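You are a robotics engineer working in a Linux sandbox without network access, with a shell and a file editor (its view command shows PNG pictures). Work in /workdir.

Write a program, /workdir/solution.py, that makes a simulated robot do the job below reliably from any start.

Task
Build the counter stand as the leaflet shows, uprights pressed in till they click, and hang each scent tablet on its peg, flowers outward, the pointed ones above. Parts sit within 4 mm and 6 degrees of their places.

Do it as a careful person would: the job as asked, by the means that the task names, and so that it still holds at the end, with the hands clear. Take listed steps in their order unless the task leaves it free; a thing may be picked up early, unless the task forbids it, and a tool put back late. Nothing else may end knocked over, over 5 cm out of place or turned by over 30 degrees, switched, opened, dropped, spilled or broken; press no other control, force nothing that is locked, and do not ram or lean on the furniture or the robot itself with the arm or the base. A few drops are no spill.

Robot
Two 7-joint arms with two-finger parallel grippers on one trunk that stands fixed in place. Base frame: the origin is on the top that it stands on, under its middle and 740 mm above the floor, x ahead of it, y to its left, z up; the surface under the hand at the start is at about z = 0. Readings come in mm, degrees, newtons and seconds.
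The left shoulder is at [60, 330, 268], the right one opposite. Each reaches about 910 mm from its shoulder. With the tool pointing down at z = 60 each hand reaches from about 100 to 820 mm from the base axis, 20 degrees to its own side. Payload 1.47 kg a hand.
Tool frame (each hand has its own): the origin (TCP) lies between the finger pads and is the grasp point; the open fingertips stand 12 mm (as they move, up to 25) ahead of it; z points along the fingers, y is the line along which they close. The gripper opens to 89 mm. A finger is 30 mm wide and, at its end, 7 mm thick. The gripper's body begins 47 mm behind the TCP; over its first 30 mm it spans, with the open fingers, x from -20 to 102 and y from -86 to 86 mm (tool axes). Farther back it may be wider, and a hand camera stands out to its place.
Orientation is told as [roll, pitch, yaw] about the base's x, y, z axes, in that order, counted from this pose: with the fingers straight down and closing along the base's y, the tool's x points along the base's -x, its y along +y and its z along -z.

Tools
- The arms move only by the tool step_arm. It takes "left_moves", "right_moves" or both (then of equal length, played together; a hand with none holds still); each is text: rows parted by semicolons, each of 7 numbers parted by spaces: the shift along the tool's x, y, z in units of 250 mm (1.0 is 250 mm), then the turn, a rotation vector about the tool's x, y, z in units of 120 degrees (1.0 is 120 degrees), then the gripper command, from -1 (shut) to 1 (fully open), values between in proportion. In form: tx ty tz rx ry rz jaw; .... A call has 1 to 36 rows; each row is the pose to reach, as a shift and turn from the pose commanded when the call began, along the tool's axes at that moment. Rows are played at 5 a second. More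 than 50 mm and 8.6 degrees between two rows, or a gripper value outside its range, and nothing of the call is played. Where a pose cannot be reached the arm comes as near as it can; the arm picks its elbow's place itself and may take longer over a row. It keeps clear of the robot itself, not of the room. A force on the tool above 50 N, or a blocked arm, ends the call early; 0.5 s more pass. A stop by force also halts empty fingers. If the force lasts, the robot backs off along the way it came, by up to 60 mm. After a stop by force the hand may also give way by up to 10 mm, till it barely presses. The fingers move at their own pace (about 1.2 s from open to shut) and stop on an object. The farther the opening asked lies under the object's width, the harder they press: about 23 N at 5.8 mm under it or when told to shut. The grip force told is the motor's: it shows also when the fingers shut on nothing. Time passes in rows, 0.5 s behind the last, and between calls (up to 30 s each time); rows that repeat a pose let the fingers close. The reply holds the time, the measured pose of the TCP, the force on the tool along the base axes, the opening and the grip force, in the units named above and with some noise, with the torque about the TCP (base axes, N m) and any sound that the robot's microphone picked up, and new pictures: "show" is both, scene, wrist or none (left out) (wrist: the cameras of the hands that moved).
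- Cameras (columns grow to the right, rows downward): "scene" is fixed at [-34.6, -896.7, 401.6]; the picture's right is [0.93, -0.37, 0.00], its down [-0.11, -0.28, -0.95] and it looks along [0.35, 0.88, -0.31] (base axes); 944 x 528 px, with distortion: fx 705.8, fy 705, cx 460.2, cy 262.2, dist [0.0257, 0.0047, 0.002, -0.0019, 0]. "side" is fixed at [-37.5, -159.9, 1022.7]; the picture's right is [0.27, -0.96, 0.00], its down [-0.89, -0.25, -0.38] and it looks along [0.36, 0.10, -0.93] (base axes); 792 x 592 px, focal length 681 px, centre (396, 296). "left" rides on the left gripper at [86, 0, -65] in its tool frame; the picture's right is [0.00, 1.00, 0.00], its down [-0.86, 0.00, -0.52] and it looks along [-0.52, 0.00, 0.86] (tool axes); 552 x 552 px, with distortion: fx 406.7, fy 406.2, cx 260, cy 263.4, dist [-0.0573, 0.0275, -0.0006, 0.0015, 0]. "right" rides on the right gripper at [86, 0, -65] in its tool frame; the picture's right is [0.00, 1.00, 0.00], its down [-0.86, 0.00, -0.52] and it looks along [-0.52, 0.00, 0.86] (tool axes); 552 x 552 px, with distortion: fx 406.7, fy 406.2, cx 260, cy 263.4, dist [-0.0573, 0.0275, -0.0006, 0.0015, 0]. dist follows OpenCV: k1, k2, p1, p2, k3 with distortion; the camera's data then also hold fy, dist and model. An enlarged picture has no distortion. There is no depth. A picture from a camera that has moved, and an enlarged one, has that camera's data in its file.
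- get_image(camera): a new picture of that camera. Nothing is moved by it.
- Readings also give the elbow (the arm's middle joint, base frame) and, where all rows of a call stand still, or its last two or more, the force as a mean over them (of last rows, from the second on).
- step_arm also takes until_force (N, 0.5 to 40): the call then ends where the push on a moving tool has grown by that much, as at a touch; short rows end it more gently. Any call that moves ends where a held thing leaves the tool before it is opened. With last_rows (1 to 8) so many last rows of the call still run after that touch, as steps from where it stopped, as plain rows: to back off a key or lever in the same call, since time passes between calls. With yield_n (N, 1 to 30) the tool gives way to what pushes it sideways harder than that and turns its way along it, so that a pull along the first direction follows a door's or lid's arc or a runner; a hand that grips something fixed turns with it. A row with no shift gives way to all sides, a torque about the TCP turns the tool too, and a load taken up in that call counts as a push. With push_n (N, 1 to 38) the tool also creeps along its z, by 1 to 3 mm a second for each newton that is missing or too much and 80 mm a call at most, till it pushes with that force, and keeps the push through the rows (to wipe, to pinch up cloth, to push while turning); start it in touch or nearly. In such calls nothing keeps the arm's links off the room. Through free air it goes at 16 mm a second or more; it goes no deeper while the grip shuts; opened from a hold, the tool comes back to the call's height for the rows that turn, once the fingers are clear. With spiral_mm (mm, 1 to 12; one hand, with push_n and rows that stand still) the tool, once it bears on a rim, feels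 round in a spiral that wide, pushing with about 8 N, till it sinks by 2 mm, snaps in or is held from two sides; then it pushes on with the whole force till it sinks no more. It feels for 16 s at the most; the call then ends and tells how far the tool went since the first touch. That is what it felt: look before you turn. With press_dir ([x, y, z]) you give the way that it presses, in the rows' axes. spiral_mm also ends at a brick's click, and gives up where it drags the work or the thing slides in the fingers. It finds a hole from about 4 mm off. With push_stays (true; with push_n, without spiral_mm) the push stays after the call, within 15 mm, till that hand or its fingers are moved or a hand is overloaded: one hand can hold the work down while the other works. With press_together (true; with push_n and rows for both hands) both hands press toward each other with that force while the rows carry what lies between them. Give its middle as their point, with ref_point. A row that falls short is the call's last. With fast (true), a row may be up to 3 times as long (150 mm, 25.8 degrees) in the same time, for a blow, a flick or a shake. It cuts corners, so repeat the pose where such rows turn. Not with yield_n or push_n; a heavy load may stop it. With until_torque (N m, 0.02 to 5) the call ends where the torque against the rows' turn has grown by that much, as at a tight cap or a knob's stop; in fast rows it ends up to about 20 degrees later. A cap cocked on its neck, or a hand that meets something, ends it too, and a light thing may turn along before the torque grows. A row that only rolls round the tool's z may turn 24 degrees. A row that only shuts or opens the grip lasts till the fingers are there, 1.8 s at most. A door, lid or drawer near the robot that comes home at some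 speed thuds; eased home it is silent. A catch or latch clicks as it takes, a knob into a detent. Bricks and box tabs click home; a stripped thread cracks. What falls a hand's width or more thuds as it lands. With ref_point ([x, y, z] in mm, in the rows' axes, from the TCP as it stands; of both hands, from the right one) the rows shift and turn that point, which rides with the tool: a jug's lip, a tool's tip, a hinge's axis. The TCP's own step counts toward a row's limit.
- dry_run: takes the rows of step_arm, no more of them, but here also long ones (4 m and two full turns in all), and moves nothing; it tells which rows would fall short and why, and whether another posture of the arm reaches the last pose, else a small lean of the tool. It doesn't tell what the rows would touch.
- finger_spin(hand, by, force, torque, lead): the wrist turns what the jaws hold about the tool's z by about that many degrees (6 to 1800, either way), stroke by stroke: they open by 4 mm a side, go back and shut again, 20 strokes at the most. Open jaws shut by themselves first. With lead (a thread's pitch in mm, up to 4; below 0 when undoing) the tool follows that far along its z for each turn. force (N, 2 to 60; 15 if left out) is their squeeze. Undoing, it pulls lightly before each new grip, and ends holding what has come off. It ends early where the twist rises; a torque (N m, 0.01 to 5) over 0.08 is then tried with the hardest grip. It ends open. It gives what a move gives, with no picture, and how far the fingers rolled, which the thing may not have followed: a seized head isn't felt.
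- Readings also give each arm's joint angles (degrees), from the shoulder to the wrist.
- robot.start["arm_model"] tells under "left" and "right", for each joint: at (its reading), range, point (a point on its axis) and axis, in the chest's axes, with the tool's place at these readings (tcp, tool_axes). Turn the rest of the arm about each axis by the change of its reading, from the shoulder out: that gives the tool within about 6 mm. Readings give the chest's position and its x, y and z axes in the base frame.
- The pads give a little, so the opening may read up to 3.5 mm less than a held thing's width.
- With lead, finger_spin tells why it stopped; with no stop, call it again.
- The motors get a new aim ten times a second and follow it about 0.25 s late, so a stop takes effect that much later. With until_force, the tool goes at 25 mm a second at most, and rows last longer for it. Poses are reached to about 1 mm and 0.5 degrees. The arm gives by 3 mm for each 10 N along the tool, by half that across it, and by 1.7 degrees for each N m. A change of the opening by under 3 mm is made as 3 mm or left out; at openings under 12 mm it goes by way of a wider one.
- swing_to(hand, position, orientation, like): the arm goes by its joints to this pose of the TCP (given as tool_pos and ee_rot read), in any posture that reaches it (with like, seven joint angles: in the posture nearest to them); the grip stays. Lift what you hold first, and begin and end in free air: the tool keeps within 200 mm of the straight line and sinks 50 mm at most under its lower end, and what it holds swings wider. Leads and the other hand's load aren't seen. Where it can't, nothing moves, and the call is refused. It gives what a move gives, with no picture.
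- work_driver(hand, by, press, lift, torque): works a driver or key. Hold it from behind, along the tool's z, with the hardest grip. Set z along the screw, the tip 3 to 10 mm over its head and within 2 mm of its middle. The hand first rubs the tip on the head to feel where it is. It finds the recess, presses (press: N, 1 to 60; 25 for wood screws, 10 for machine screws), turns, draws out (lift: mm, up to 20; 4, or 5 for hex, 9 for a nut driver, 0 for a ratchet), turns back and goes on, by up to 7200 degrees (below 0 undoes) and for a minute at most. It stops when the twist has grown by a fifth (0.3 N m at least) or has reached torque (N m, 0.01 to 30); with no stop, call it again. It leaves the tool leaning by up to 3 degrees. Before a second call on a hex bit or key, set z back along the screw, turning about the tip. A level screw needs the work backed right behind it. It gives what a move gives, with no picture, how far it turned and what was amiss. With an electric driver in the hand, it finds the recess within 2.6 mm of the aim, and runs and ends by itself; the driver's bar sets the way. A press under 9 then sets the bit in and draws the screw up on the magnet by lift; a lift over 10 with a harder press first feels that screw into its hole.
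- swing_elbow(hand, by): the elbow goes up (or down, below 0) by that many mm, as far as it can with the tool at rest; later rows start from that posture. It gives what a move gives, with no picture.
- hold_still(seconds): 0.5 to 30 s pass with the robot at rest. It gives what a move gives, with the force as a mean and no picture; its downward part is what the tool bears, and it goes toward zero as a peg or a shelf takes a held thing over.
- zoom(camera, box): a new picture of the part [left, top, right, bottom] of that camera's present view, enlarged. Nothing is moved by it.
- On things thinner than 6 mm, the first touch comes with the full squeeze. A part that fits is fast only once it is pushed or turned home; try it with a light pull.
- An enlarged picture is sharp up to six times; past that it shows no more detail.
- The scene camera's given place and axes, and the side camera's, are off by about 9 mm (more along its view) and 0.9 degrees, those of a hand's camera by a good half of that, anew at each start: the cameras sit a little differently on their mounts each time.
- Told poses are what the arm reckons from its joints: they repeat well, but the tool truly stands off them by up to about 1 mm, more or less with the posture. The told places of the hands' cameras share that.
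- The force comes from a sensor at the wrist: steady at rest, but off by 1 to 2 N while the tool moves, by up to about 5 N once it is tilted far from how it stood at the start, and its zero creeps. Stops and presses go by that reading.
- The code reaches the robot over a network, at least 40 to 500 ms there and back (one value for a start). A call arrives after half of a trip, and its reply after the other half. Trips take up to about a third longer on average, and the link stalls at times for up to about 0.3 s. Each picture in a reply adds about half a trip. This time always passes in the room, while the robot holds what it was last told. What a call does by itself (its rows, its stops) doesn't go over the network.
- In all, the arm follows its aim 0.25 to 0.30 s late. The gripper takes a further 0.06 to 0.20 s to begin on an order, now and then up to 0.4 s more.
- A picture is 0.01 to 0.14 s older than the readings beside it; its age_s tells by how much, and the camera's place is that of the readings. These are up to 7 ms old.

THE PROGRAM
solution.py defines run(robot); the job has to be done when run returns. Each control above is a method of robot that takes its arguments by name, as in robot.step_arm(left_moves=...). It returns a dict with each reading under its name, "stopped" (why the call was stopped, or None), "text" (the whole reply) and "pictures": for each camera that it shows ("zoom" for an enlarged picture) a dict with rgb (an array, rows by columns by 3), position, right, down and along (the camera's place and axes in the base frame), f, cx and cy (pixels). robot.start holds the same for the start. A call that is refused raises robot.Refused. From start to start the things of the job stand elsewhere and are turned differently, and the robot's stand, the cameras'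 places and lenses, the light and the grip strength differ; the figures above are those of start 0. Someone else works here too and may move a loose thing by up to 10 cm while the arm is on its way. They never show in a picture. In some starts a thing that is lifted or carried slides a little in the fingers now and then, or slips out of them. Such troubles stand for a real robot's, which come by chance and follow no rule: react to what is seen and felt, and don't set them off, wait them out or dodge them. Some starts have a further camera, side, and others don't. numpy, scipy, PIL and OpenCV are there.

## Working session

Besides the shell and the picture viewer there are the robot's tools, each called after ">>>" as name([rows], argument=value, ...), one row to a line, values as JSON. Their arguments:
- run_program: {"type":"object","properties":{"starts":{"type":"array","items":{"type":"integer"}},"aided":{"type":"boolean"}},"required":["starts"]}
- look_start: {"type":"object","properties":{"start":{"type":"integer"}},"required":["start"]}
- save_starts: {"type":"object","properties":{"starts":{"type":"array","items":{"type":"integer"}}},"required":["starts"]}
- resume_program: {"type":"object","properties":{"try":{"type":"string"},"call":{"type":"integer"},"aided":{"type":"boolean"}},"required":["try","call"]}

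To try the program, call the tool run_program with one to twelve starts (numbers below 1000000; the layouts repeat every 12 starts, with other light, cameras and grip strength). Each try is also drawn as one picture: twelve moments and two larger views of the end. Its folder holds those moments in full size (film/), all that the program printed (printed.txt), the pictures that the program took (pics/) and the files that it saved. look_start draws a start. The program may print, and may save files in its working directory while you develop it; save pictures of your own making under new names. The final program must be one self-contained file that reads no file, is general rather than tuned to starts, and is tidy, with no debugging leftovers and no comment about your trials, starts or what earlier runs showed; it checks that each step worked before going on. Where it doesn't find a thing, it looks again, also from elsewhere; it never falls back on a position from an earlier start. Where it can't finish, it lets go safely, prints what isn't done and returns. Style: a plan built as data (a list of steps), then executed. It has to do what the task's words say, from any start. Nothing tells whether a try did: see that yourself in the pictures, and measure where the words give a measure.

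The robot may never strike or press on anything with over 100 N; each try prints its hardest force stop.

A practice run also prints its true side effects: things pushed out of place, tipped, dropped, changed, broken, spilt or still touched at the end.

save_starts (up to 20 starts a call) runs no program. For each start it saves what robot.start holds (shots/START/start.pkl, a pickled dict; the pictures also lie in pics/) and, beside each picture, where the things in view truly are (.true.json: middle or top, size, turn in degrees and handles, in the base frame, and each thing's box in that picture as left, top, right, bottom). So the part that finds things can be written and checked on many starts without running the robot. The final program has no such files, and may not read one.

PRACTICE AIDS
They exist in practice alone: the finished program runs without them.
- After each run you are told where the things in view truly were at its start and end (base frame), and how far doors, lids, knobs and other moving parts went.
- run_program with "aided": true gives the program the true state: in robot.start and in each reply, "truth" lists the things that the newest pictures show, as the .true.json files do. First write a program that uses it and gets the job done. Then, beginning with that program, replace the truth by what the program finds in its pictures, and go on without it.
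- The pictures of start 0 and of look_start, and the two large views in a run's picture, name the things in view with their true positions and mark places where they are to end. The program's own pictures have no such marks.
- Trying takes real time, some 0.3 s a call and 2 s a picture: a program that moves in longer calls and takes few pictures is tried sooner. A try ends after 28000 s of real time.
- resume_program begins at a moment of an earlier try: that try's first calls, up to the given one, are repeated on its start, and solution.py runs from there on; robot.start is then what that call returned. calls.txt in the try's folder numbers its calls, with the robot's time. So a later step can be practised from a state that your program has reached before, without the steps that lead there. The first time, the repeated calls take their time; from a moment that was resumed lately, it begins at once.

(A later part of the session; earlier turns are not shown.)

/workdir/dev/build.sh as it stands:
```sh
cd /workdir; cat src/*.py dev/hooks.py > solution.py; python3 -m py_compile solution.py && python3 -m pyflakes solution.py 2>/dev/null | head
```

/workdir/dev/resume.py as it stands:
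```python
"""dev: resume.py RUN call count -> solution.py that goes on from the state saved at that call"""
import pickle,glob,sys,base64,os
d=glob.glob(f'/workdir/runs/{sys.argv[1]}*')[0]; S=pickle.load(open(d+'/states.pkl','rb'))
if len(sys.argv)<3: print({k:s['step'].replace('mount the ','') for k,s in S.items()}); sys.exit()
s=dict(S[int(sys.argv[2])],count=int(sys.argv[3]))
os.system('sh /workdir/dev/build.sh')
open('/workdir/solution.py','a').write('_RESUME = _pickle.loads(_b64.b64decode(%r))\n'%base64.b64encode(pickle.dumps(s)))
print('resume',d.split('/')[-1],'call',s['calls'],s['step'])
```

```bash
cd /workdir; cat src/06_parts.py src/07_scene.py
```

```text
# ---------------------------------------------------------------- the parts and how they are handled

UNUSUAL = 10.0   # grasps that cost this much are only thought of when no other will do


@dataclass(eq=False)
class Grasp:
    """The tool's pose in a part's axes, the part's width there, and how open the fingers come."""
    tool: np.ndarray
    width: float
    opening: float
    cost: float


def grasps_at(point, closing, approach, width, opening, cost):
    """The two grasps with the TCP at a point, with the camera on one side or on the other."""
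    return [Grasp(frame(point, side * np.cross(closing, approach), approach), width, opening, cost)
            for side in (1, -1)]


def slanted(direction, about, angle):
    return carry(turn(angle * np.asarray(about, float)), direction)


def grasps_lying(floor, closing, down, leans, width, opening, cost=UNUSUAL):
    """Grasps of a part that lies on the table at the point floor, leaning about the closing line."""
    grasps = []
    for lean in leans:
        approach, angle = slanted(down, closing, lean), np.radians(abs(lean))
        tip = np.array(floor) - down * (1.5 + 15.5 * np.sin(angle))
        grasps += grasps_at(tip - fingertip(width) * approach, closing, approach, width, opening, cost)
    return grasps


def stands(pose):
    return pose[2, 2] > 0.95


class Thing:
    """Something on the table: its shape, and its pose when that is known."""
    holder = Solids()                 # what it stands in when it is as supplied
    supplied = np.eye(4)              # how it then stands
    rests = ()                        # the other ways in which it can rest on the table
    leans = ()                        # and the ways in which it may lean on something
    turns = (np.eye(4),)              # the turns that leave it looking the same
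    play = (6, 6, 0.7, 0.2, 0.2, 2)   # how far it may be from where it was last seen
    guesses = 3                       # how many places a search tries for it
    marks = np.zeros((1, 3))          # the points, from its centre, by which its place is judged

    def __init__(self, name, shape):
        self.name, self.shape = name, shape
        self.pose, self.stand, self.placed = None, Solids(), False
        self.last_seen = None         # its pose when it was lost from sight

    def lose(self, pose):
        self.last_seen, self.pose, self.placed = pose, None, False

    def expected(self):
        """Where to look first when it has been lost, with the play to allow there, or None."""
        return self.last_seen, self.play

    def centre(self, pose):
        return carry(pose, self.shape.centre)

    def in_holder(self, pose):
        return stands(pose) and abs(pose[2, 3] - self.supplied[2, 3]) < 3

    def play_at(self, pose):
        return self.play if stands(pose) and pose[2, 3] < self.supplied[2, 3] + 3 else (5, 5, 1.5, 3, 3, 4)

    def lies(self):
        """The ways in which it may have come to rest after a fall: flat, raised, or leaning."""
        flat = [*self.rests, *([] if len(self.holder.radii) else [self.supplied])]
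        return flat, [shifted(rest, 16 * Z) for rest in flat] + list(self.leans)

    def both_ways(self, pose):
        """The poses that a search doesn't tell from this one."""
        return [pose, turn(180 * Z, self.centre(pose)) @ pose]

    def oriented(self, pose, views, others):
        """The pose, turned round if something other than its edges shows that it should be."""
        return pose

    def miss(self, pose, goal):
        """How far a pose is from a goal, in mm and degrees."""
        def angle(turned):
            return norm(rotvec_of(inv(turned) @ pose))
        goal, marks = min((goal @ spin for spin in self.turns), key=angle), self.shape.centre + self.marks
        return np.array([max(map(norm, carry(pose, marks) - carry(goal, marks))), angle(goal)])


class Base(Thing):
    back = np.zeros(3)                # the way that its back faces, once that is known

    def oriented(self, pose, views, others):
        return pose @ turn(180 * Z) if pose[:3, 1] @ self.back < 0 else pose


class Leaflet(Thing):
    play = (8, 8, 2, 1.5, 0.3, 2)
    guesses = 1


class Part(Thing):
    """A part of the stand, with its seat in the axes of the thing that carries it."""
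    way_in = ()                       # offsets from the seat: free air, the entry, the end
    release = 6.0                     # how much wider the fingers go to let it go
    slack = (1, 1, 5, 1, 1, 1)        # how far it may be from its seat once it is let go there
    tolerance = (3.0, 4.0)            # how near its seat it has to be seen: mm and degrees
    secure = True                     # false while it still has to click
    returnable = False                # whether it goes back into its holder as into its seat

    def __init__(self, name, shape, support, seat):
        super().__init__(name, shape)
        self.support, self.seat = support, seat
        self.home = None              # where it was taken from its holder, if it can go back there

    @property
    def goal(self):
        return self.support.pose @ self.seat

    def expected(self):
        apart = self.centre(self.last_seen) - self.centre(self.goal)
        return (self.goal, np.add(self.slack, 1)) if norm(apart[:2]) < 40 else None

    def stopovers(self):
        """The ways in which it can be set down, the best first."""
        return sorted(self.lies()[0], key=stands, reverse=True)

    @staticmethod
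    def short_of(arm, goal):
        """Where the held part is, in the axes of its goal."""
        return (inv(goal) @ arm.tool @ arm.grip)[:3, 3]

    @staticmethod
    def tool_at(arm, goal, offset):
        return goal @ move_by(*offset) @ inv(arm.grip)

    @staticmethod
    def feel_for_hole(rig, arm, force):
        rig.play(arm, [arm.aim] * 3, push_n=force, spiral_mm=5, press_dir=(-arm.aim[2, :3]).tolist())


class Upright(Part):
    holder = Solids.box((-30, -30, -8), (30, 30, FOOT_TENON - 0.5))
    supplied = move_by(0, 0, 8)
    rests = (move_by(0, 0, 8) @ turn(90 * Y),)
    turns = tuple(turn(angle * Z) for angle in range(0, 360, 6))
    play = (5, 5, 0.7, 1, 1, 0)
    guesses = 5
    way_in = (55 * Z, (FOOT_TENON + 5) * Z, 0 * Z)
    release = 14.0
    slack = (1.5, 1.5, 3, 1, 1, 0)
    secure, returnable = False, True

    def __init__(self, name, length, support, seat):
        super().__init__(name, upright_shape(length), support, seat)
        self.grasps = grasps_at((0, 0, length - 43), X, -Z, 16, 34, 0)[:1]
        for z in (length - 45, length - 70):
            self.grasps += grasps_lying((0, 8, z), X, Y, (-40, -20, 0), 16, 36)

    def insert(self, rig, arm, goal):
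        """Lowers the tenon into its socket and presses on till it clicks."""
        rig.heard = ""
        rig.glide(arm, self.tool_at(arm, goal, -4 * Z), step=2.0, until_force=6)
        if self.short_of(arm, goal)[2] > FOOT_TENON - 6:
            self.feel_for_hole(rig, arm, 10)
        if self.short_of(arm, goal)[2] > 6:
            raise Setback("the tenon didn't go into its socket")
        for force in (26, 36):
            if "snap" not in rig.heard:
                rig.glide(arm, shifted(arm.aim, -force * 0.6 * Z), step=1.0, until_force=force)
                rig.glide(arm, shifted(arm.aim, (arm.tool[2, 3] - arm.aim[2, 3]) * Z))
        self.secure = "snap" in rig.heard


class Rail(Part):
    rests = (move_by(0, 11, 9) @ turn(90 * X) @ turn(180 * Z), move_by(0, 0, RAIL_HEIGHT) @ turn(180 * Y))
    play = (6, 6, 0.7, 0.2, 0.2, 1.5)
    way_in = (55 * Z, (TOP_TENON + 5) * Z, 0 * Z)
    release = 16.0
    slack = (1, 1, 7, 1, 2, 0.4)
    tolerance = (3.0, 1.5)

    def __init__(self, name, slotted, support, seat):
        super().__init__(name, rail_shape(slotted), support, seat)
        self.grasps = [grasp for tilt in (0, -15, 15) for grasp in grasps_at(
            (0, 0, 29 + abs(tilt) / 6), Y, slanted(-Z, Y, tilt), RAIL_WIDTH, 40, abs(tilt) / 5)]
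        self.grasps += grasps_lying((0, 9, 11), Z, Y, (0, -20, 20, -38, 38), RAIL_HEIGHT, 42)
        for x in (-61.5, 61.5, -123, 123):
            lean, cost = -20 * np.sign(x), UNUSUAL + abs(x) / 10
            self.grasps += grasps_at((x, 0, 29), Y, -Z, RAIL_WIDTH, 40, cost)
            self.grasps += grasps_at((x, 0, 32), Y, slanted(-Z, Y, -lean), RAIL_WIDTH, 40, cost)
            self.grasps += grasps_lying((x, 9, 11), Z, Y, (0, -lean), RAIL_HEIGHT, 42, cost)

    def insert(self, rig, arm, goal):
        """Lowers the rail over both tenons, giving way sideways, till it lies on the shoulders."""
        for push in range(4):
            height = self.short_of(arm, goal)[2]
            if push == 2 and height > TOP_TENON - 3.5:
                self.feel_for_hole(rig, arm, 8)
            elif height > 7:
                rig.glide(arm, shifted(arm.aim, -(height + 3) * Z), step=1.5, until_force=9, yield_n=2)
        if self.short_of(arm, goal)[2] > TOP_TENON - 6:
            raise Setback("the rail didn't go over the tenons")


class Tablet(Part):
    holder = Solids.box((-36, -28, -6), (36, 28, 9.5))
    supplied = move_by(0, 0, 6)
    rests = (move_by(0, -31, 5) @ turn(-90 * X), np.eye(4), move_by(-31, 0, 21) @ turn(90 * Y))
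    leans = tuple(move_by(0, 0, z) @ turn(-tilt * X) @ turn(roll * Y) @ move_by(0, 0, -31)
                  for tilt, roll, z in ((90, 0, 22), (60, 0, 28), (30, 0, 40), (60, 90, 26), (25, 90, 34),
                                        (60, 180, 28), (30, 180, 40), (45, 45, 34), (45, -45, 34)))
    play = (5, 5, 0.7, 1.5, 0.5, 5)
    way_in = (np.array([0, -42, HANG_DROP]), np.array([0, -27, HANG_DROP]), HANG_DROP * Z)
    release = 5.5
    slack = (1, 4, 1, 2, 2, 3)
    tolerance = (3.5, 5.5)
    FACE = np.array([(x, 0, z) for x in np.arange(-12, 13, 1.5) for z in np.arange(17, 39, 1.5)])

    def __init__(self, name, pointed, colour, support, peg):
        seat = move_by(PEG_XS[peg], -HANG_AHEAD, PEG_Z - HANG_DROP - EYELET_Z)
        super().__init__(name, tablet_shape(pointed, colour), support, seat)
        self.grasps = []
        for tilt in (15, 11, 7, 22, 30, 0, -12, -24, -36):
            approach = slanted(-Z, X, tilt)
            pad = np.array([0, -7 if tilt > 0 else 0, 29.5])
            self.grasps += grasps_at(pad - 12 * approach, X, approach, TABLET_WIDTH, 53, abs(tilt - 15) / 6)
        for tilt in (0, -25, 25, -12, 12, -36, 36, -48, 48):
            approach = slanted(-Z, Y, tilt)
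            self.grasps += grasps_at(38 * Z - 13 * approach, Y, approach, 10, 22, 7 + abs(tilt) / 9)
        for tilt in (-18, -30, -42, -54, 42):
            approach = slanted(-Z, X, tilt)
            self.grasps += grasps_at(33 * Z - 16 * approach, X, approach, TABLET_WIDTH, 51, UNUSUAL)
        for side in (-1, 1):
            leans = side * np.array([-48, -36, -20, 0, 20, 40])
            self.grasps += grasps_lying((0, 5 * side, 22), X, side * Y, leans, TABLET_WIDTH, 56)
            self.grasps += grasps_lying((0, 5 * side, 31), Z, side * Y, (0, -25, 25), TABLET_HEIGHT, 76)
            self.grasps += grasps_lying((-side, 0, 25), Y, side * X, (0, -25, 25), 10, 24)

    def both_ways(self, pose):
        return [pose] if stands(pose) else super().both_ways(pose)

    def stopovers(self):
        rests = super().stopovers()
        return rests + [rest @ turn(180 * Z) for rest in rests if not stands(rest)]

    def flowers(self, pose, views, others):
        """From -1 to 1: how clearly the pictures show a patterned front and a plain back."""
        evidence, weight = 0.0, 0.5
        for view in views:
            toward = carry(inv(pose), view.eye) - self.shape.centre
            points = carry(pose, self.FACE + 5 * np.sign(toward[1]) * Y)
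            pixels = view.project(points)
            seen = view.inside(pixels) & ~Solids.join([others, view.blinds]).hides(points, view.eye, margin=1.5)
            if seen.mean() > 0.5:
                colours = np.log(view.sample(view.smooth, pixels[None])[0, seen] + 12)
                x, _, z = self.FACE[seen].T / 25
                shading = np.column_stack([x, x * z, *(z ** k for k in range(4))])
                rest = colours - shading @ np.linalg.lstsq(shading, colours, rcond=None)[0]
                pattern = np.percentile(np.linalg.norm(rest, axis=1), 80)
                worth = ramp(abs(toward[1]) * view.focal[0] / norm(toward) ** 2, 0.15, 0.6) * seen.mean()
                evidence -= worth * np.sign(toward[1]) * np.clip(2 * np.log(pattern / 0.11 + 1e-3), -1, 1)
                weight += worth
        return evidence / weight

    def oriented(self, pose, views, others):
        return pose @ turn(180 * Z) if self.flowers(pose, views, others) < -0.2 else pose

    def insert(self, rig, arm, goal):
        """Slides the eyelet over the peg, feeling about the aim if it meets the tip, and lowers it."""
        for x, z in ((0, 0.5), (0, 2), (1.6, 0), (-1.6, 0)):
            entry, end = (self.tool_at(arm, goal, offset + (x, 0, z)) for offset in self.way_in[1:])
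            rig.ease(arm, entry)
            rig.glide(arm, end, step=2.0, until_force=3.5)
            if self.short_of(arm, goal)[1] > -3:
                break
        else:
            raise Setback("the eyelet didn't go over the peg")
        rig.glide(arm, self.tool_at(arm, goal, (x, 0, 0.7)), step=0.8, until_force=2)


class Sign(Part):
    holder = Solids.box((-72, -19, -6), (72, 19, 9.5))
    supplied = move_by(0, 0, 6)
    rests = (move_by(0, -25, 3) @ turn(-90 * X),)
    turns = (np.eye(4), turn(180 * Z))
    play = (6, 6, 0.7, 1.5, 0.2, 3)
    way_in = (45 * Z, (SLOT_DEPTH + 5) * Z, 0 * Z)
    release = 20.0
    slack = (3.5, 1.5, 4, 3, 3, 0.5)
    marks = np.array([(-60, 0, -25), (60, 0, -25)])
    tolerance = (5.0, 8.0)
    returnable = True

    def __init__(self, name, support):
        super().__init__(name, sign_shape(), support, move_by(0, 0, RAIL_HEIGHT - SLOT_DEPTH))
        self.grasps = [grasp for tilt in (0, 15, -15, 30, -30, 45, -45) for grasp in grasps_at(
            (0.8 * tilt, 0, 46), Y, slanted(-Z, Y, tilt), 6, 30, abs(tilt) / 5)[:1]]

    def insert(self, rig, arm, goal):
        """Dips one corner into the slot, slides it to the slot's end, and lowers the other after it."""
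        def corner():
            return carry(inv(goal) @ arm.tool @ arm.grip, -60 * X) + 60 * X

        def held_at(x, y, z, tilt=6.0):
            return goal @ move_by(x, y, z) @ turn(-tilt * Y, -60 * X) @ inv(arm.grip)
        for across in (0, -1.2, 1.2):
            rig.move(arm, held_at(8, across, SLOT_DEPTH + 6))
            rig.glide(arm, held_at(8, across, -5), step=0.8, until_force=2.5)
            if corner()[2] < SLOT_DEPTH - 3:
                break
        else:
            raise Setback("its corner didn't go into the slot")
        height = corner()[2] + 3.5
        rig.move(arm, held_at(8, across, height))
        if rig.glide(arm, held_at(-9.5, across, height), step=0.5, until_force=2.5):
            raise Setback("its corner didn't meet the slot's end")
        along = corner()[0]
        rig.glide(arm, *(held_at(along, across, height, tilt) for tilt in np.linspace(5.5, 0, 9)),
                  held_at(along, across, height - 7, 0), step=1.0, until_force=4)
        if self.short_of(arm, goal)[2] > height + 1:
            raise Setback("the sign didn't go into the slot")


# ---------------------------------------------------------------- what is known about the table

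AREA = ((60, -620), (760, 520))   # the part of the top that is searched
TOP = Solids.box((-400, -1500, -200), (1500, 1500, 0))
FIXTURES = Solids.join([
    Solids.box((-150, -50, 0), (68, 50, 112), 15), Solids.box((-200, -45, 0), (20, 45, 1200)),  # the mast
    Solids.box((715, -1500, 0), (1000, 1500, 2000)),                                            # the wall
    Solids.box((130, 530, 0), (900, 1500, 90)), Solids.box((500, 530, 0), (900, 1500, 280))])   # others' work
LEANING_PLAY = (8, 8, 8, 11, 11, 9)
SURE, PLAIN = 0.5, 0.77           # the qualities from which a fit counts, and is beyond doubt


class Scene:
    """The things on the table, where they were last seen, and the room that they leave."""

    def __init__(self):
        self.base, self.leaflet = Base("base", base_shape()), Leaflet("leaflet", leaflet_shape())
        self.parts = stand_parts(self.base)
        self.things = [self.base, self.leaflet, *self.parts]
        self.tall = [self.leaflet, *(part for part in self.parts if isinstance(part, Upright))]
        self.surveyed = False

    def solids(self, *without, holders=True):
        known = [thing.shape.solids.at(thing.pose) for thing in self.things
                 if thing.pose is not None and thing not in without]
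        return Solids.join(known + [thing.stand for thing in self.things if holders])

    def room(self, *without):
        """All that is in the way; until the survey is done, also wherever unseen things may be."""
        solids = [self.solids(*without), FIXTURES]
        if self.leaflet.pose is None:
            solids.append(Solids.box((480, -900, 0), (900, 900, 280)))
        else:
            solids.append(Solids.box((-210, 150, 0), (210, 300, 265)).at(self.leaflet.pose))
        if not self.surveyed:
            heights = [2 * thing.shape.centre[2] for thing in self.parts if thing.pose is None]
            solids.append(Solids.box((170, -900, 0), (900, 900, max(heights, default=0) + 15)))
        return Solids.join(solids)

    def put(self, thing, pose):
        """Notes a thing's pose; what is mounted on it goes along, and so does its holder."""
        thing.pose = pose
        if thing.in_holder(pose) and not thing.placed:
            thing.stand = thing.holder.at(placed(*pose[:3, 3], yaw_of(pose)))
        for part in self.parts:
            if part.placed and part.support is thing:
                self.put(part, part.goal)

    def hiding(self, thing, pose):
        """The solids that may hide a thing at this pose."""
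        holder = thing.holder.at(pose) if thing.in_holder(pose) else Solids()
        return Solids.join([self.solids(thing, holders=False), holder])

    def refit(self, thing, pose, views, spread=None, also=Solids()):
        """Fits a thing near a pose, in the best of the views."""
        spread = thing.play_at(pose) if spread is None else spread
        others = Solids.join([self.hiding(thing, pose), also])
        pivot = placed(*thing.centre(pose), yaw_of(pose))
        found = fit(thing.shape, pose, best_views(thing.shape, pose, views, others, 3), spread, others, pivot)
        found.pose = thing.oriented(found.pose, views, others)
        return found

    def spot_base(self, views):
        """The base as the best single view shows it, for a camera that isn't calibrated yet."""
        base = self.base
        fits = [fit(base.shape, pose, [view], UNCALIBRATED)
                for seed in Atlas(views, *AREA).scan(base.shape, base.supplied, 3)
                for pose in base.both_ways(seed) for view in views]
        best = max(fits, key=lambda found: found.quality * found.share, default=None)
        if best and best.quality * best.share > SURE:
            base.pose = placed(*best.pose[:2, 3], 0, yaw_of(best.pose))

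    def sightings(self, thing, atlas, fallen):
        """Fits of the thing at the likeliest places, as it is supplied or as it may have fallen."""
        flat, askew = thing.lies() if fallen else ([thing.supplied], [])
        for rests, leaning in ((flat, False), (askew, True)):
            for seed in (seed for rest in rests for seed in atlas.scan(thing.shape, rest, thing.guesses)):
                play = np.array(LEANING_PLAY if leaning else thing.play_at(seed))
                for pose in thing.both_ways(seed):
                    found = self.refit(thing, pose, atlas.views, play * (1, 1, 1, 1, 1, 1 if leaning else 3))
                    if found.quality > 0.6 * SURE:
                        yield self.refit(thing, found.pose, atlas.views, play / 2)

    def is_possible(self, thing, pose):
        """Whether a part has room at this pose, or a heavy thing could have been pushed there."""
        if isinstance(thing, Part):
            taken = Solids.join([self.solids(thing, holders=False), TOP])
            return taken.gap(carry_balls(pose, thing.shape.balls)) > -3
        return thing.last_seen is None or thing.miss(pose, thing.last_seen)[0] < 160

    def find(self, things, views, fallen=True):
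        """Searches the views for these things, the plainest first; returns those that it didn't find."""
        atlas = Atlas(views, *AREA)
        for thing in things:
            thing.pose = None
        for has_fallen, least in ((False, PLAIN), (False, SURE), (True, SURE))[:2 + fallen]:
            missing = [thing for thing in things if thing.pose is None and (thing.rests or not has_fallen)]
            sightings = [(shape, found) for shape, thing in {thing.shape: thing for thing in missing}.items()
                         for found in self.sightings(thing, atlas, has_fallen) if found.trust > least]
            for shape, found in sorted(sightings, key=lambda entry: -entry[1].trust * entry[1].share ** 0.5):
                thing = next((thing for thing in missing if thing.shape is shape and thing.pose is None), None)
                if thing and self.is_possible(thing, found.pose):
                    self.put(thing, found.pose)
        for thing in (thing for thing in things if thing.pose is not None):
            again = self.refit(thing, thing.pose, views, np.minimum(thing.play_at(thing.pose), 1.5))
            if again.quality > SURE:
                self.put(thing, again.pose)
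        return [thing for thing in things if thing.pose is None]


def stand_parts(base):
    """The parts, each with its seat as the leaflet shows it."""
    def upright(row, side):
        length = RAIL_Z[row] + TOP_TENON - BASE_TOP + FOOT_TENON
        seat = move_by(SOCKET_X * (1 if side == "right" else -1), ROW_Y[row], BASE_TOP - FOOT_TENON)
        return Upright(f"{side} {'tall' if row == 'upper' else 'short'} upright", length, base, seat)
    parts = [upright(row, side) for row in ("upper", "lower") for side in ("left", "right")]
    lower = Rail("plain rail", False, base, move_by(0, ROW_Y["lower"], RAIL_Z["lower"]))
    upper = Rail("slotted rail", True, base, move_by(0, ROW_Y["upper"], RAIL_Z["upper"]))
    parts += [lower, upper]
    parts += [Tablet(f"{colour} arched tablet", False, colour, lower, peg)
              for peg, colour in enumerate(("pink", "yellow", "blue", "green"))]
    parts += [Tablet(f"{colour} pointed tablet", True, colour, upper, peg)
              for peg, colour in enumerate(("purple", "green", "pink", "yellow"))]
    return parts + [Sign("header sign", upper)]
```

```bash
cd /workdir; cat src/09_job.py
```

```text
# ---------------------------------------------------------------- the job

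ATTEMPTS = 12
OVERVIEW = ((280, 370, 25), (510, 340, 3), (480, 40, 0), (210, 50, 28))   # x, y on the arm's side, pitch
ROUND_THE_BASE = ((-40, -5), (-90, 25), (90, 25), (40, -5))               # yaw, pitch
GRIP_PLAYS = ((0.8, 0.6, 0.8, 0.3, 0.5, 0.3), (6, 0.7, 8, 0.5, 8, 0.5))   # as it was taken, or slid
SUPPORT_PLAY = (2, 2, 1, 0.2, 0.2, 0.5)
FAINT, MATCHES, EXACT = 0.3, 0.55, 0.85   # scores of a thing that is seen where it is expected


def aimed(target, distance, yaw, pitch):
    """The tool's pose from which its camera has the target in the middle, clear of the fingers."""
    tool = turn(yaw * Z) @ tool_pose((0, 0, 0), (0, pitch, 0))
    return shifted(tool, target - carry(tool @ CAMERA_MOUNT, distance * unit((0, -0.1, 1))))


class Job:
    """The steps of the work, each of which checks its own result."""

    def __init__(self, robot):
        self.rig, self.scene = Rig(robot), Scene()
        self.planner = Planner(self.rig, self.scene)
        self.random = self.rig.random
        self.views = []     # the pictures of the table as it was found
        self.suits = None   # tells whether the part in hand could be mounted from a pose on the table
        self.tries = 0      # how often the part in hand has been brought to its seat

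    # -- getting about

    def room(self, arm):
        other = self.rig.other(arm)
        return Solids.join([self.scene.room(), TOP, other.solids(other.joints)])

    def park(self, arm):
        if not arm.resting:
            joints = np.array(PARKED, float)
            self.rig.travel(arm, joints, arm.chain(joints)[0][0], self.room(arm))
            arm.resting = True

    def go(self, arm, joints, pose):
        """Takes an arm to a posture, once the other one is out of the way."""
        self.park(self.rig.other(arm))
        arm.resting = False
        self.rig.travel(arm, joints, pose, self.room(arm))

    def working_arm(self):
        return min(self.rig.arms, key=lambda arm: arm.resting)

    def withdraw(self, arm):
        """Goes back into free air the way it came."""
        way, arm.way_out = arm.way_out[::-1], []
        if way:
            self.rig.glide(arm, *way, step=15.0)

    # -- looking

    def views_of(self, arm, sights):
        """Pictures of (target, distance, yaw, pitch), each from as near to that as the arm gets."""
        self.park(self.rig.other(arm))
        if not arm.held and arm.opening < FULL_OPENING:
            self.rig.set_fingers(arm, FULL_OPENING)
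        views = []
        for target, distance, yaw, pitch in sights:
            poses = [aimed(target, distance * far, yaw + more_yaw, pitch + more_pitch)
                     for far in (1, 1.2, 1.5) for more_yaw in (0, -20, 20) for more_pitch in (0, -12)]
            with contextlib.suppress(NoWay):
                self.go(arm, *self.planner.easiest_posture(arm, poses, self.room(arm)))
                views.append(self.rig.look(arm))
        return views

    def overview(self, arm, stray=0.0):
        side = np.sign(arm.shoulder[1])
        return self.views_of(arm, [((x, y * side, 0) + stray * self.random.normal(size=3) * (1, 1, 0), 540,
                                    stray * self.random.normal() / 2, pitch) for x, y, pitch in OVERVIEW])

    def update(self, views, wanted):
        """Checks the loose things against new views, and searches them for what has gone."""
        scene, gone = self.scene, [wanted]
        for thing in scene.things:
            if thing.pose is not None and not thing.placed:
                found = scene.refit(thing, thing.pose, views)
                if found.quality <= SURE and found.share > 0.5:
                    thing.lose(thing.pose)
                    gone.append(thing)
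                elif found.trust > SURE:
                    scene.put(thing, found.pose)
        for thing in scene.find(gone, views):
            thing.pose = None if thing is wanted else thing.last_seen

    def search(self, thing):
        """Looks for a thing about where it was last, and then all over the table."""
        arm, around, stray = self.working_arm(), thing.centre(thing.last_seen), self.random.normal() * 15
        views = self.views_of(arm, [(around, 380, yaw + stray, pitch) for yaw, pitch in ((-60, 5), (0, -8), (60, 5))])
        if thing.expected():
            pose, play = thing.expected()
            found = self.scene.refit(thing, pose, views, play)
            if found.quality > SURE:
                return self.scene.put(thing, found.pose)
        self.update(views, thing)
        for arm in (arm, self.rig.other(arm)):
            if thing.pose is None and not self.rig.other(arm).held:
                views = views[-4:] + self.overview(arm, 30)
                self.update(views, thing)
        if thing.pose is None:
            raise Setback(f"the {thing.name} is nowhere to be seen")

    @staticmethod
    def lose(thing, why, pose=None):
        thing.lose(thing.pose if pose is None else pose)
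        raise Setback(why)

    def sight_part(self, arm, part):
        """Looks at the part that the arm is about to take, and notes where it is."""
        scene, view = self.scene, self.rig.look(arm)
        found = scene.refit(part, part.pose, [view])
        for twin in scene.parts:
            if twin.shape.colour == part.shape.colour and twin.pose is not None and not twin.placed \
                    and isinstance(twin, Tablet) and twin is not part:
                if fit(twin.shape, found.pose, [view], (1,) * 6, scene.hiding(part, part.pose)).score > found.score + 0.08:
                    part.pose, twin.pose = twin.pose, found.pose
                    raise Setback(f"it was mistaken for the {twin.name}")
        if found.quality < SURE and found.score < EXACT:
            self.lose(part, "it isn't where it was")
        scene.put(part, found.pose)

    def sight_support(self, part, goal, views, load=Solids()):
        """The part's seat as these views show it; where they hardly show it, the goal stands."""
        scene, base = self.scene, self.scene.base

        def confirmed(thing, pose, least=MATCHES):
            found = scene.refit(thing, pose, views, SUPPORT_PLAY, load)
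            if found.share > 0.2 and found.score < least:
                self.lose(base, f"the {thing.name} isn't where it was")
            return found.pose if found.share > 0.05 and found.score > MATCHES else None
        seen = confirmed(base, base.pose)
        if seen is not None:
            goal = seen @ inv(base.pose) @ part.goal
            if (base.miss(seen, base.pose) > (2.5, 0.8)).any():
                scene.put(base, seen)
        if part.support is base:
            return goal
        seen = confirmed(part.support, goal @ inv(part.seat), MATCHES if seen is None else FAINT)
        return goal if seen is None else seen @ part.seat

    def sight_grip(self, arm, view):
        """Notes how the held part sits in the fingers; tells whether that could be made out."""
        part, others = arm.held, self.scene.solids(holders=False)
        if not arm.holds():
            raise Setback("it isn't in the fingers")
        best = None
        for spread in GRIP_PLAYS:
            found = fit(part.shape, view.tool @ arm.grip, [view], spread, others, view.tool)
            if best is None or found.score > best.score + 0.1:
                best = found
        if best.score > MATCHES:
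            arm.grip = inv(view.tool) @ part.oriented(best.pose, [view], others)
        return best.score > MATCHES

    def check_seated(self, part, views):
        """Notes whether these views show the part in its seat."""
        goal = self.sight_support(part, part.goal, views)
        found = self.scene.refit(part, goal, views, part.slack)
        if found.quality < SURE:
            self.lose(part, f"the {part.name} isn't to be seen in its place", goal)
        miss = part.miss(found.pose, goal)
        part.placed = part.secure and (miss < part.tolerance).all()
        self.scene.put(part, part.goal if part.placed else found.pose)
        if not part.secure:
            raise Setback("it didn't click")
        if not part.placed:
            raise Setback(f"the {part.name} is {miss[0]:.1f} mm and {miss[1]:.1f} degrees off")

    # -- taking and leaving

    def take(self, part):
        rig = self.rig
        try:
            arm, grasp, way, self.suits = self.planner.choose(part)
        except NoWay as why:
            self.lose(part, why)
        planned = part.pose

        def way_as_seen():
            self.sight_part(arm, part)
            if (part.miss(part.pose, planned) > (6, 5)).any():
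                self.lose(part, "it stands otherwise than was planned for")
            arm.aim = arm.tool
            return [part.pose @ inv(planned) @ pose for pose in way.poses[1:]]
        rig.set_fingers(arm, grasp.opening)
        self.go(arm, way.joints, way.poses[0])
        near = way_as_seen()[0]
        arm.way_out = [way.poses[0]]
        rig.move(arm, near)
        near, tool, *out, up = way_as_seen()
        arm.way_out.append(near)
        if not rig.glide(arm, near, tool, step=5.0, until_force=8):
            self.lose(part, "the fingers met something on their way to it")
        rig.set_fingers(arm, 0.0)
        if not -4 < arm.width - grasp.width < 2.5:
            rig.set_fingers(arm, grasp.opening)
            self.lose(part, "the fingers didn't close on it")
        if part.returnable and part.home is None and part.in_holder(part.pose):
            part.home = part.pose
        arm.held, arm.grip, arm.pinch, part.pose, self.tries = part, inv(grasp.tool), arm.width, None, 0
        arm.way_out = [up, out[-1]]
        rig.ease(arm, *out, force=25)
        rig.move(arm, up)
        arm.way_out = []

    def let_go(self, arm, pose, away):
        """Opens the fingers a little from the part at this pose, and leaves by the steps given."""
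        self.rig.set_fingers(arm, arm.pinch + arm.held.release)
        arm.held.pose, arm.held = pose, None
        arm.way_out = [arm.aim @ step for step in away[::-1]]
        self.withdraw(arm)

    @staticmethod
    def as_planned(planned, needed):
        change = inv(planned) @ needed
        if norm(change[:3, 3]) > 7 or norm(rotvec_of(change)) > 5:
            raise Setback("it sits otherwise than was planned for")

    def set_down(self, arm, way):
        """Stands the held part on the table or in its holder."""
        if way is None:
            raise Setback("there is no way to set it down")
        rig, part, (hover, high, low, end, *away) = self.rig, arm.held, way.poses
        self.go(arm, way.joints, hover)
        arm.way_out = [hover]
        rig.move(arm, high)
        arm.way_out.append(high)
        known = self.sight_grip(arm, rig.look(arm, at_load=True))
        landing = way.part_pose @ inv(arm.grip)
        self.as_planned(end, landing)
        rig.glide(arm, landing @ inv(end) @ low, step=4.0, until_force=5)
        rig.glide(arm, shifted(landing, -4 * Z), step=1.0, until_force=2.5)
        if not arm.holds() or known and arm.tool[2, 3] > landing[2, 3] + 5:
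            part.home = None
            raise Setback("it couldn't be set down")
        self.let_go(arm, way.part_pose, [inv(end) @ pose for pose in away])
        self.sight_part(arm, part)

    def seat(self, arm, way):
        """Brings the held part to its seat, by what the camera shows of both."""
        rig, part, (hover, *_, end, away, up) = self.rig, arm.held, way.poses
        base, goal, self.tries = self.scene.base, part.goal, self.tries + 1
        if self.tries == 3:
            self.lose(base, "the stand may have been moved")
        arm.grip = arm.grip @ inv(way.part_pose) @ goal
        self.go(arm, way.joints, hover)
        arm.way_out = [hover]
        for offsets in (part.way_in[:2], part.way_in[1:2]):
            view = rig.look(arm, at_load=True)
            if not self.sight_grip(arm, view):
                raise Setback("it can't be made out in the fingers")
            goal = self.sight_support(part, goal, [view], part.shape.solids.at(arm.tool @ arm.grip))
            self.as_planned(end, part.tool_at(arm, goal, part.way_in[-1]))
            arm.aim = arm.tool
            for offset in offsets:
                (rig.move if offset is part.way_in[0] else rig.ease)(arm, part.tool_at(arm, goal, offset))
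                arm.way_out.append(arm.aim)
        part.insert(rig, arm, goal)
        if not arm.holds():
            raise Setback("it isn't in the fingers")
        self.let_go(arm, arm.tool @ arm.grip, [inv(end) @ away, inv(end) @ up])
        self.check_seated(part, [rig.look(arm)])

    def recover(self):
        """Brings the hands back into free air, and notes what has left the fingers."""
        for arm in self.rig.arms:
            if arm.held:
                self.rig.play(arm, [arm.aim] * 6)
                if not arm.holds():
                    print(f"the {arm.held.name} has slipped from the fingers")
                    pose = arm.tool @ arm.grip
                    arm.held.lose(shifted(pose, -arm.held.centre(pose) * Z))
                    arm.held = None
            self.withdraw(arm)

    # -- the steps

    def lift_hands(self):
        for arm in self.rig.arms:
            x, _, z = arm.aim[:3, 3]
            self.rig.move(arm, shifted(arm.aim, (min(0, 370 - x), 0, max(0, 390 - z))))

    def calibrate_camera(self, arm):
        """Looks over the arm's side of the table, and calibrates its camera on the base."""
        scene, base = self.scene, self.scene.base
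        views = self.overview(arm, 0 if arm.lens.table is None else 30)
        arm.lens.table = table_colour(views)
        if base.pose is None:
            scene.spot_base(views)
        if base.pose is None:
            raise Setback("the base wasn't found")
        views += self.views_of(arm, [(carry(base.pose, BASE_TOP * Z), 380, *angles) for angles in ROUND_THE_BASE])
        base.pose = calibrate(arm.lens, base.shape, base.pose, views, scene.solids(base))
        if base.pose is None:
            raise Setback("the base isn't where it was first seen")
        self.views += views
        scene.find([thing for thing in scene.tall if thing.pose is None], self.views, fallen=False)

    def survey(self):
        """Finds all the parts, with a closer look at the tablets."""
        scene, things = self.scene, [self.scene.leaflet, *self.scene.parts]
        scene.find([thing for thing in things if thing.pose is None], self.views, fallen=False)
        tablets = [part.pose[:3, 3] for part in scene.parts if isinstance(part, Tablet) and part.pose is not None]
        if tablets:
            middle, stray = np.median(tablets, 0) + 35 * Z, 5 * self.planner.whim()
            arm = min(self.rig.arms, key=lambda arm: norm(arm.shoulder - middle))
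            self.views += self.views_of(arm, [(middle, 330, yaw + stray, 10) for yaw in (-50, 20)])
        missing = scene.find(things, self.views, fallen=False)
        if missing:
            self.views = self.views[-16:] + [view for arm in self.rig.arms for view in self.overview(arm, 30)]
            raise Setback("not found: " + ", ".join(thing.name for thing in missing))
        scene.surveyed, scene.base.back, self.views = True, scene.base.pose[:3, 1], []

    def empty_hands(self, keep=None):
        for arm in self.rig.arms:
            if arm.held not in (None, keep):
                self.set_down(arm, self.planner.way_to_stopover(arm, arm.held, arm.grip, arm.pinch))

    def mount(self, part):
        """Takes the part and seats it, by way of the table if no one grasp does for both."""
        planner = self.planner
        for _ in range(4):
            if self.scene.base.pose is None:
                self.search(self.scene.base)
            self.empty_hands(keep=part)
            if self.working_arm().held is None:
                if part.pose is None:
                    self.search(part)
                if part.secure and (part.miss(part.pose, part.goal) < part.tolerance).all():
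                    part.placed = True
                    return None
                self.take(part)
            arm = self.working_arm()
            hold = arm, part, arm.grip, arm.pinch
            way = planner.way_to_seat(*hold)
            stopover = None if way and self.tries < 5 else planner.way_to_stopover(*hold, self.suits)
            if way and not stopover:
                return self.seat(arm, way)
            self.set_down(arm, stopover or planner.way_to_stopover(*hold))
        raise Setback("no grasp led to its place")

    def inspect(self, parts):
        """Looks at the stand from the front, and mounts anew what isn't in its place."""
        base = self.scene.base
        for k in self.random.permutation(len(parts)):   # one may lie in another's way
            if not parts[k].placed:
                self.mount(parts[k])
        if base.pose is None:
            self.search(base)
        height = np.mean([part.centre(part.goal)[2] for part in parts])
        views = self.views_of(self.working_arm(), [
            (carry(base.pose, (x, 0, height)), 340, yaw_of(base.pose) + 90 + x / 3, -20) for x in (-50, 50)])
        for part in parts:
            self.check_seated(part, views)

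    def clear_hands(self):
        self.empty_hands()
        for arm in self.rig.arms:
            self.park(arm)

    def carry_out(self, step):
        """Does one step, taking it up again after each setback; tells whether it got done."""
        for arm in self.rig.arms:
            arm.barred = []
        for attempt in range(ATTEMPTS):
            self.planner.daring = 1.5 * max(attempt - 1, 0)
            try:
                self.recover()
                step.action(*step.arguments)
                return True
            except Setback as setback:
                print(f"{step.title}: {setback}")
        return False


@dataclass
class Step:
    title: str
    action: callable
    arguments: tuple = ()
    vital: bool = True   # whether the later steps build on it


def build_plan(job):
    parts = job.scene.parts
    uprights, rails, arched, pointed, sign = parts[:4], parts[4:6], parts[6:10], parts[10:14], parts[14:]

    def mounting(group, vital):
        return [Step(f"mount the {part.name}", job.mount, (part,), vital) for part in group]
    return [Step("lift the hands", job.lift_hands),
            *(Step(f"calibrate the {arm.name} camera", job.calibrate_camera, (arm,)) for arm in job.rig.arms),
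            Step("find the parts", job.survey),
            *mounting(uprights + rails, True),
            *mounting(arched, False),
            Step("check the lower row", job.inspect, (arched,), False),
            *mounting(pointed, False),
            Step("check the upper row", job.inspect, (pointed,), False),
            *mounting(sign, False),
            Step("look the stand over", job.inspect, (arched + pointed + sign,))]


def run(robot):
    job = Job(robot)
    for step in build_plan(job):
        done = job.carry_out(step)
        if step.vital and not done:
            break
    job.carry_out(Step("take the hands away", job.clear_hands))
    if done:
        print("The stand is built and the tablets are hung.")
    else:
        missing = [part.name for part in job.scene.parts if not part.placed]
        print(f"Not done: {step.title}. Not in place: {', '.join(missing) or 'unknown'}.")
```

```bash
cd /workdir; export OMP_NUM_THREADS=1; cat dev/st.py; python dev/resume.py 025_start156 | tail -12; tail -30 runs/025_start156/printed.txt; ls runs/025_start156
```

```text
"""dev: a Job restored from a saved state"""
from lib import *
class R: pass
def restore(d,call):
    d=glob.glob(f'/workdir/runs/{d}*')[0]; st=pickle.load(open(d+'/states.pkl','rb'))[call]; L=pickle.load(open(d+'/log.pkl','rb'))
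    rb=R(); rb.start={**L[0][2],**{k:v for k,v in L[call][2].items() if k!='arm_model'}}; job=Job(rb); S=job.scene; S.by=by={t.name:t for t in S.things}
    S.surveyed,S.base.back=st['surveyed'],st['back']
    for n,v in st['things'].items(): vars(by[n]).update(v,stand=Solids(*v['stand']))
    for a in job.rig.arms:
        v=dict(st['arms'][a.name]); vars(a.lens).update(v.pop('lens')); vars(a).update(v,held=by.get(v['held']))
    return job,S
{0: 'lift the hands', 2: 'calibrate the left camera', 21: 'calibrate the right camera', 42: 'find the parts', 46: 'left tall upright', 68: 'right tall upright', 94: 'left short upright', 117: 'right short upright', 140: 'plain rail', 145: 'plain rail', 153: 'plain rail', 160: 'plain rail', 163: 'plain rail', 167: 'plain rail', 172: 'plain rail', 179: 'plain rail', 184: 'plain rail', 188: 'plain rail', 200: 'plain rail', 204: 'plain rail', 206: 'take the hands away'}
[145] mount the plain rail: it isn't where it was
[153] mount the plain rail: no grasp was found that leads to its place
[154]    swing off [  60.7  -69.7  -10.   128.9   11.   101.4 -146.8] [-34.1   4.4   5.7  -2.   13.9   9.3 -24.6]
[160] mount the plain rail: no grasp was found that leads to its place
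[163] mount the plain rail: no grasp was found that leads to its place
[167] mount the plain rail: no grasp was found that leads to its place
[172] mount the plain rail: no grasp was found that leads to its place
[179] mount the plain rail: no grasp was found that leads to its place
[184] mount the plain rail: no grasp was found that leads to its place
[188] mount the plain rail: no grasp was found that leads to its place
[200] mount the plain rail: no grasp was found that leads to its place
[204] mount the plain rail: no grasp was found that leads to its place
[206] mount the plain rail: no grasp was found that leads to its place
[210]    swing off [-110.7    3.5   47.5   80.1   -2.8  108.    30.6] [ 18.3  -0.6 -19.3  -0.2   0.9   0.1  -0.9]
[211] Not done: mount the plain rail. Not in place: plain rail, slotted rail, pink arched tablet, yellow arched tablet, blue arched tablet, green arched tablet, purple pointed tablet, green pointed tablet, pink pointed tablet, yellow po
[211] robot time 617.3 cpu 251
calls.txt
film
film.png
log.pkl
pics
printed.txt
rec.pkl
solution.py
states.pkl
```

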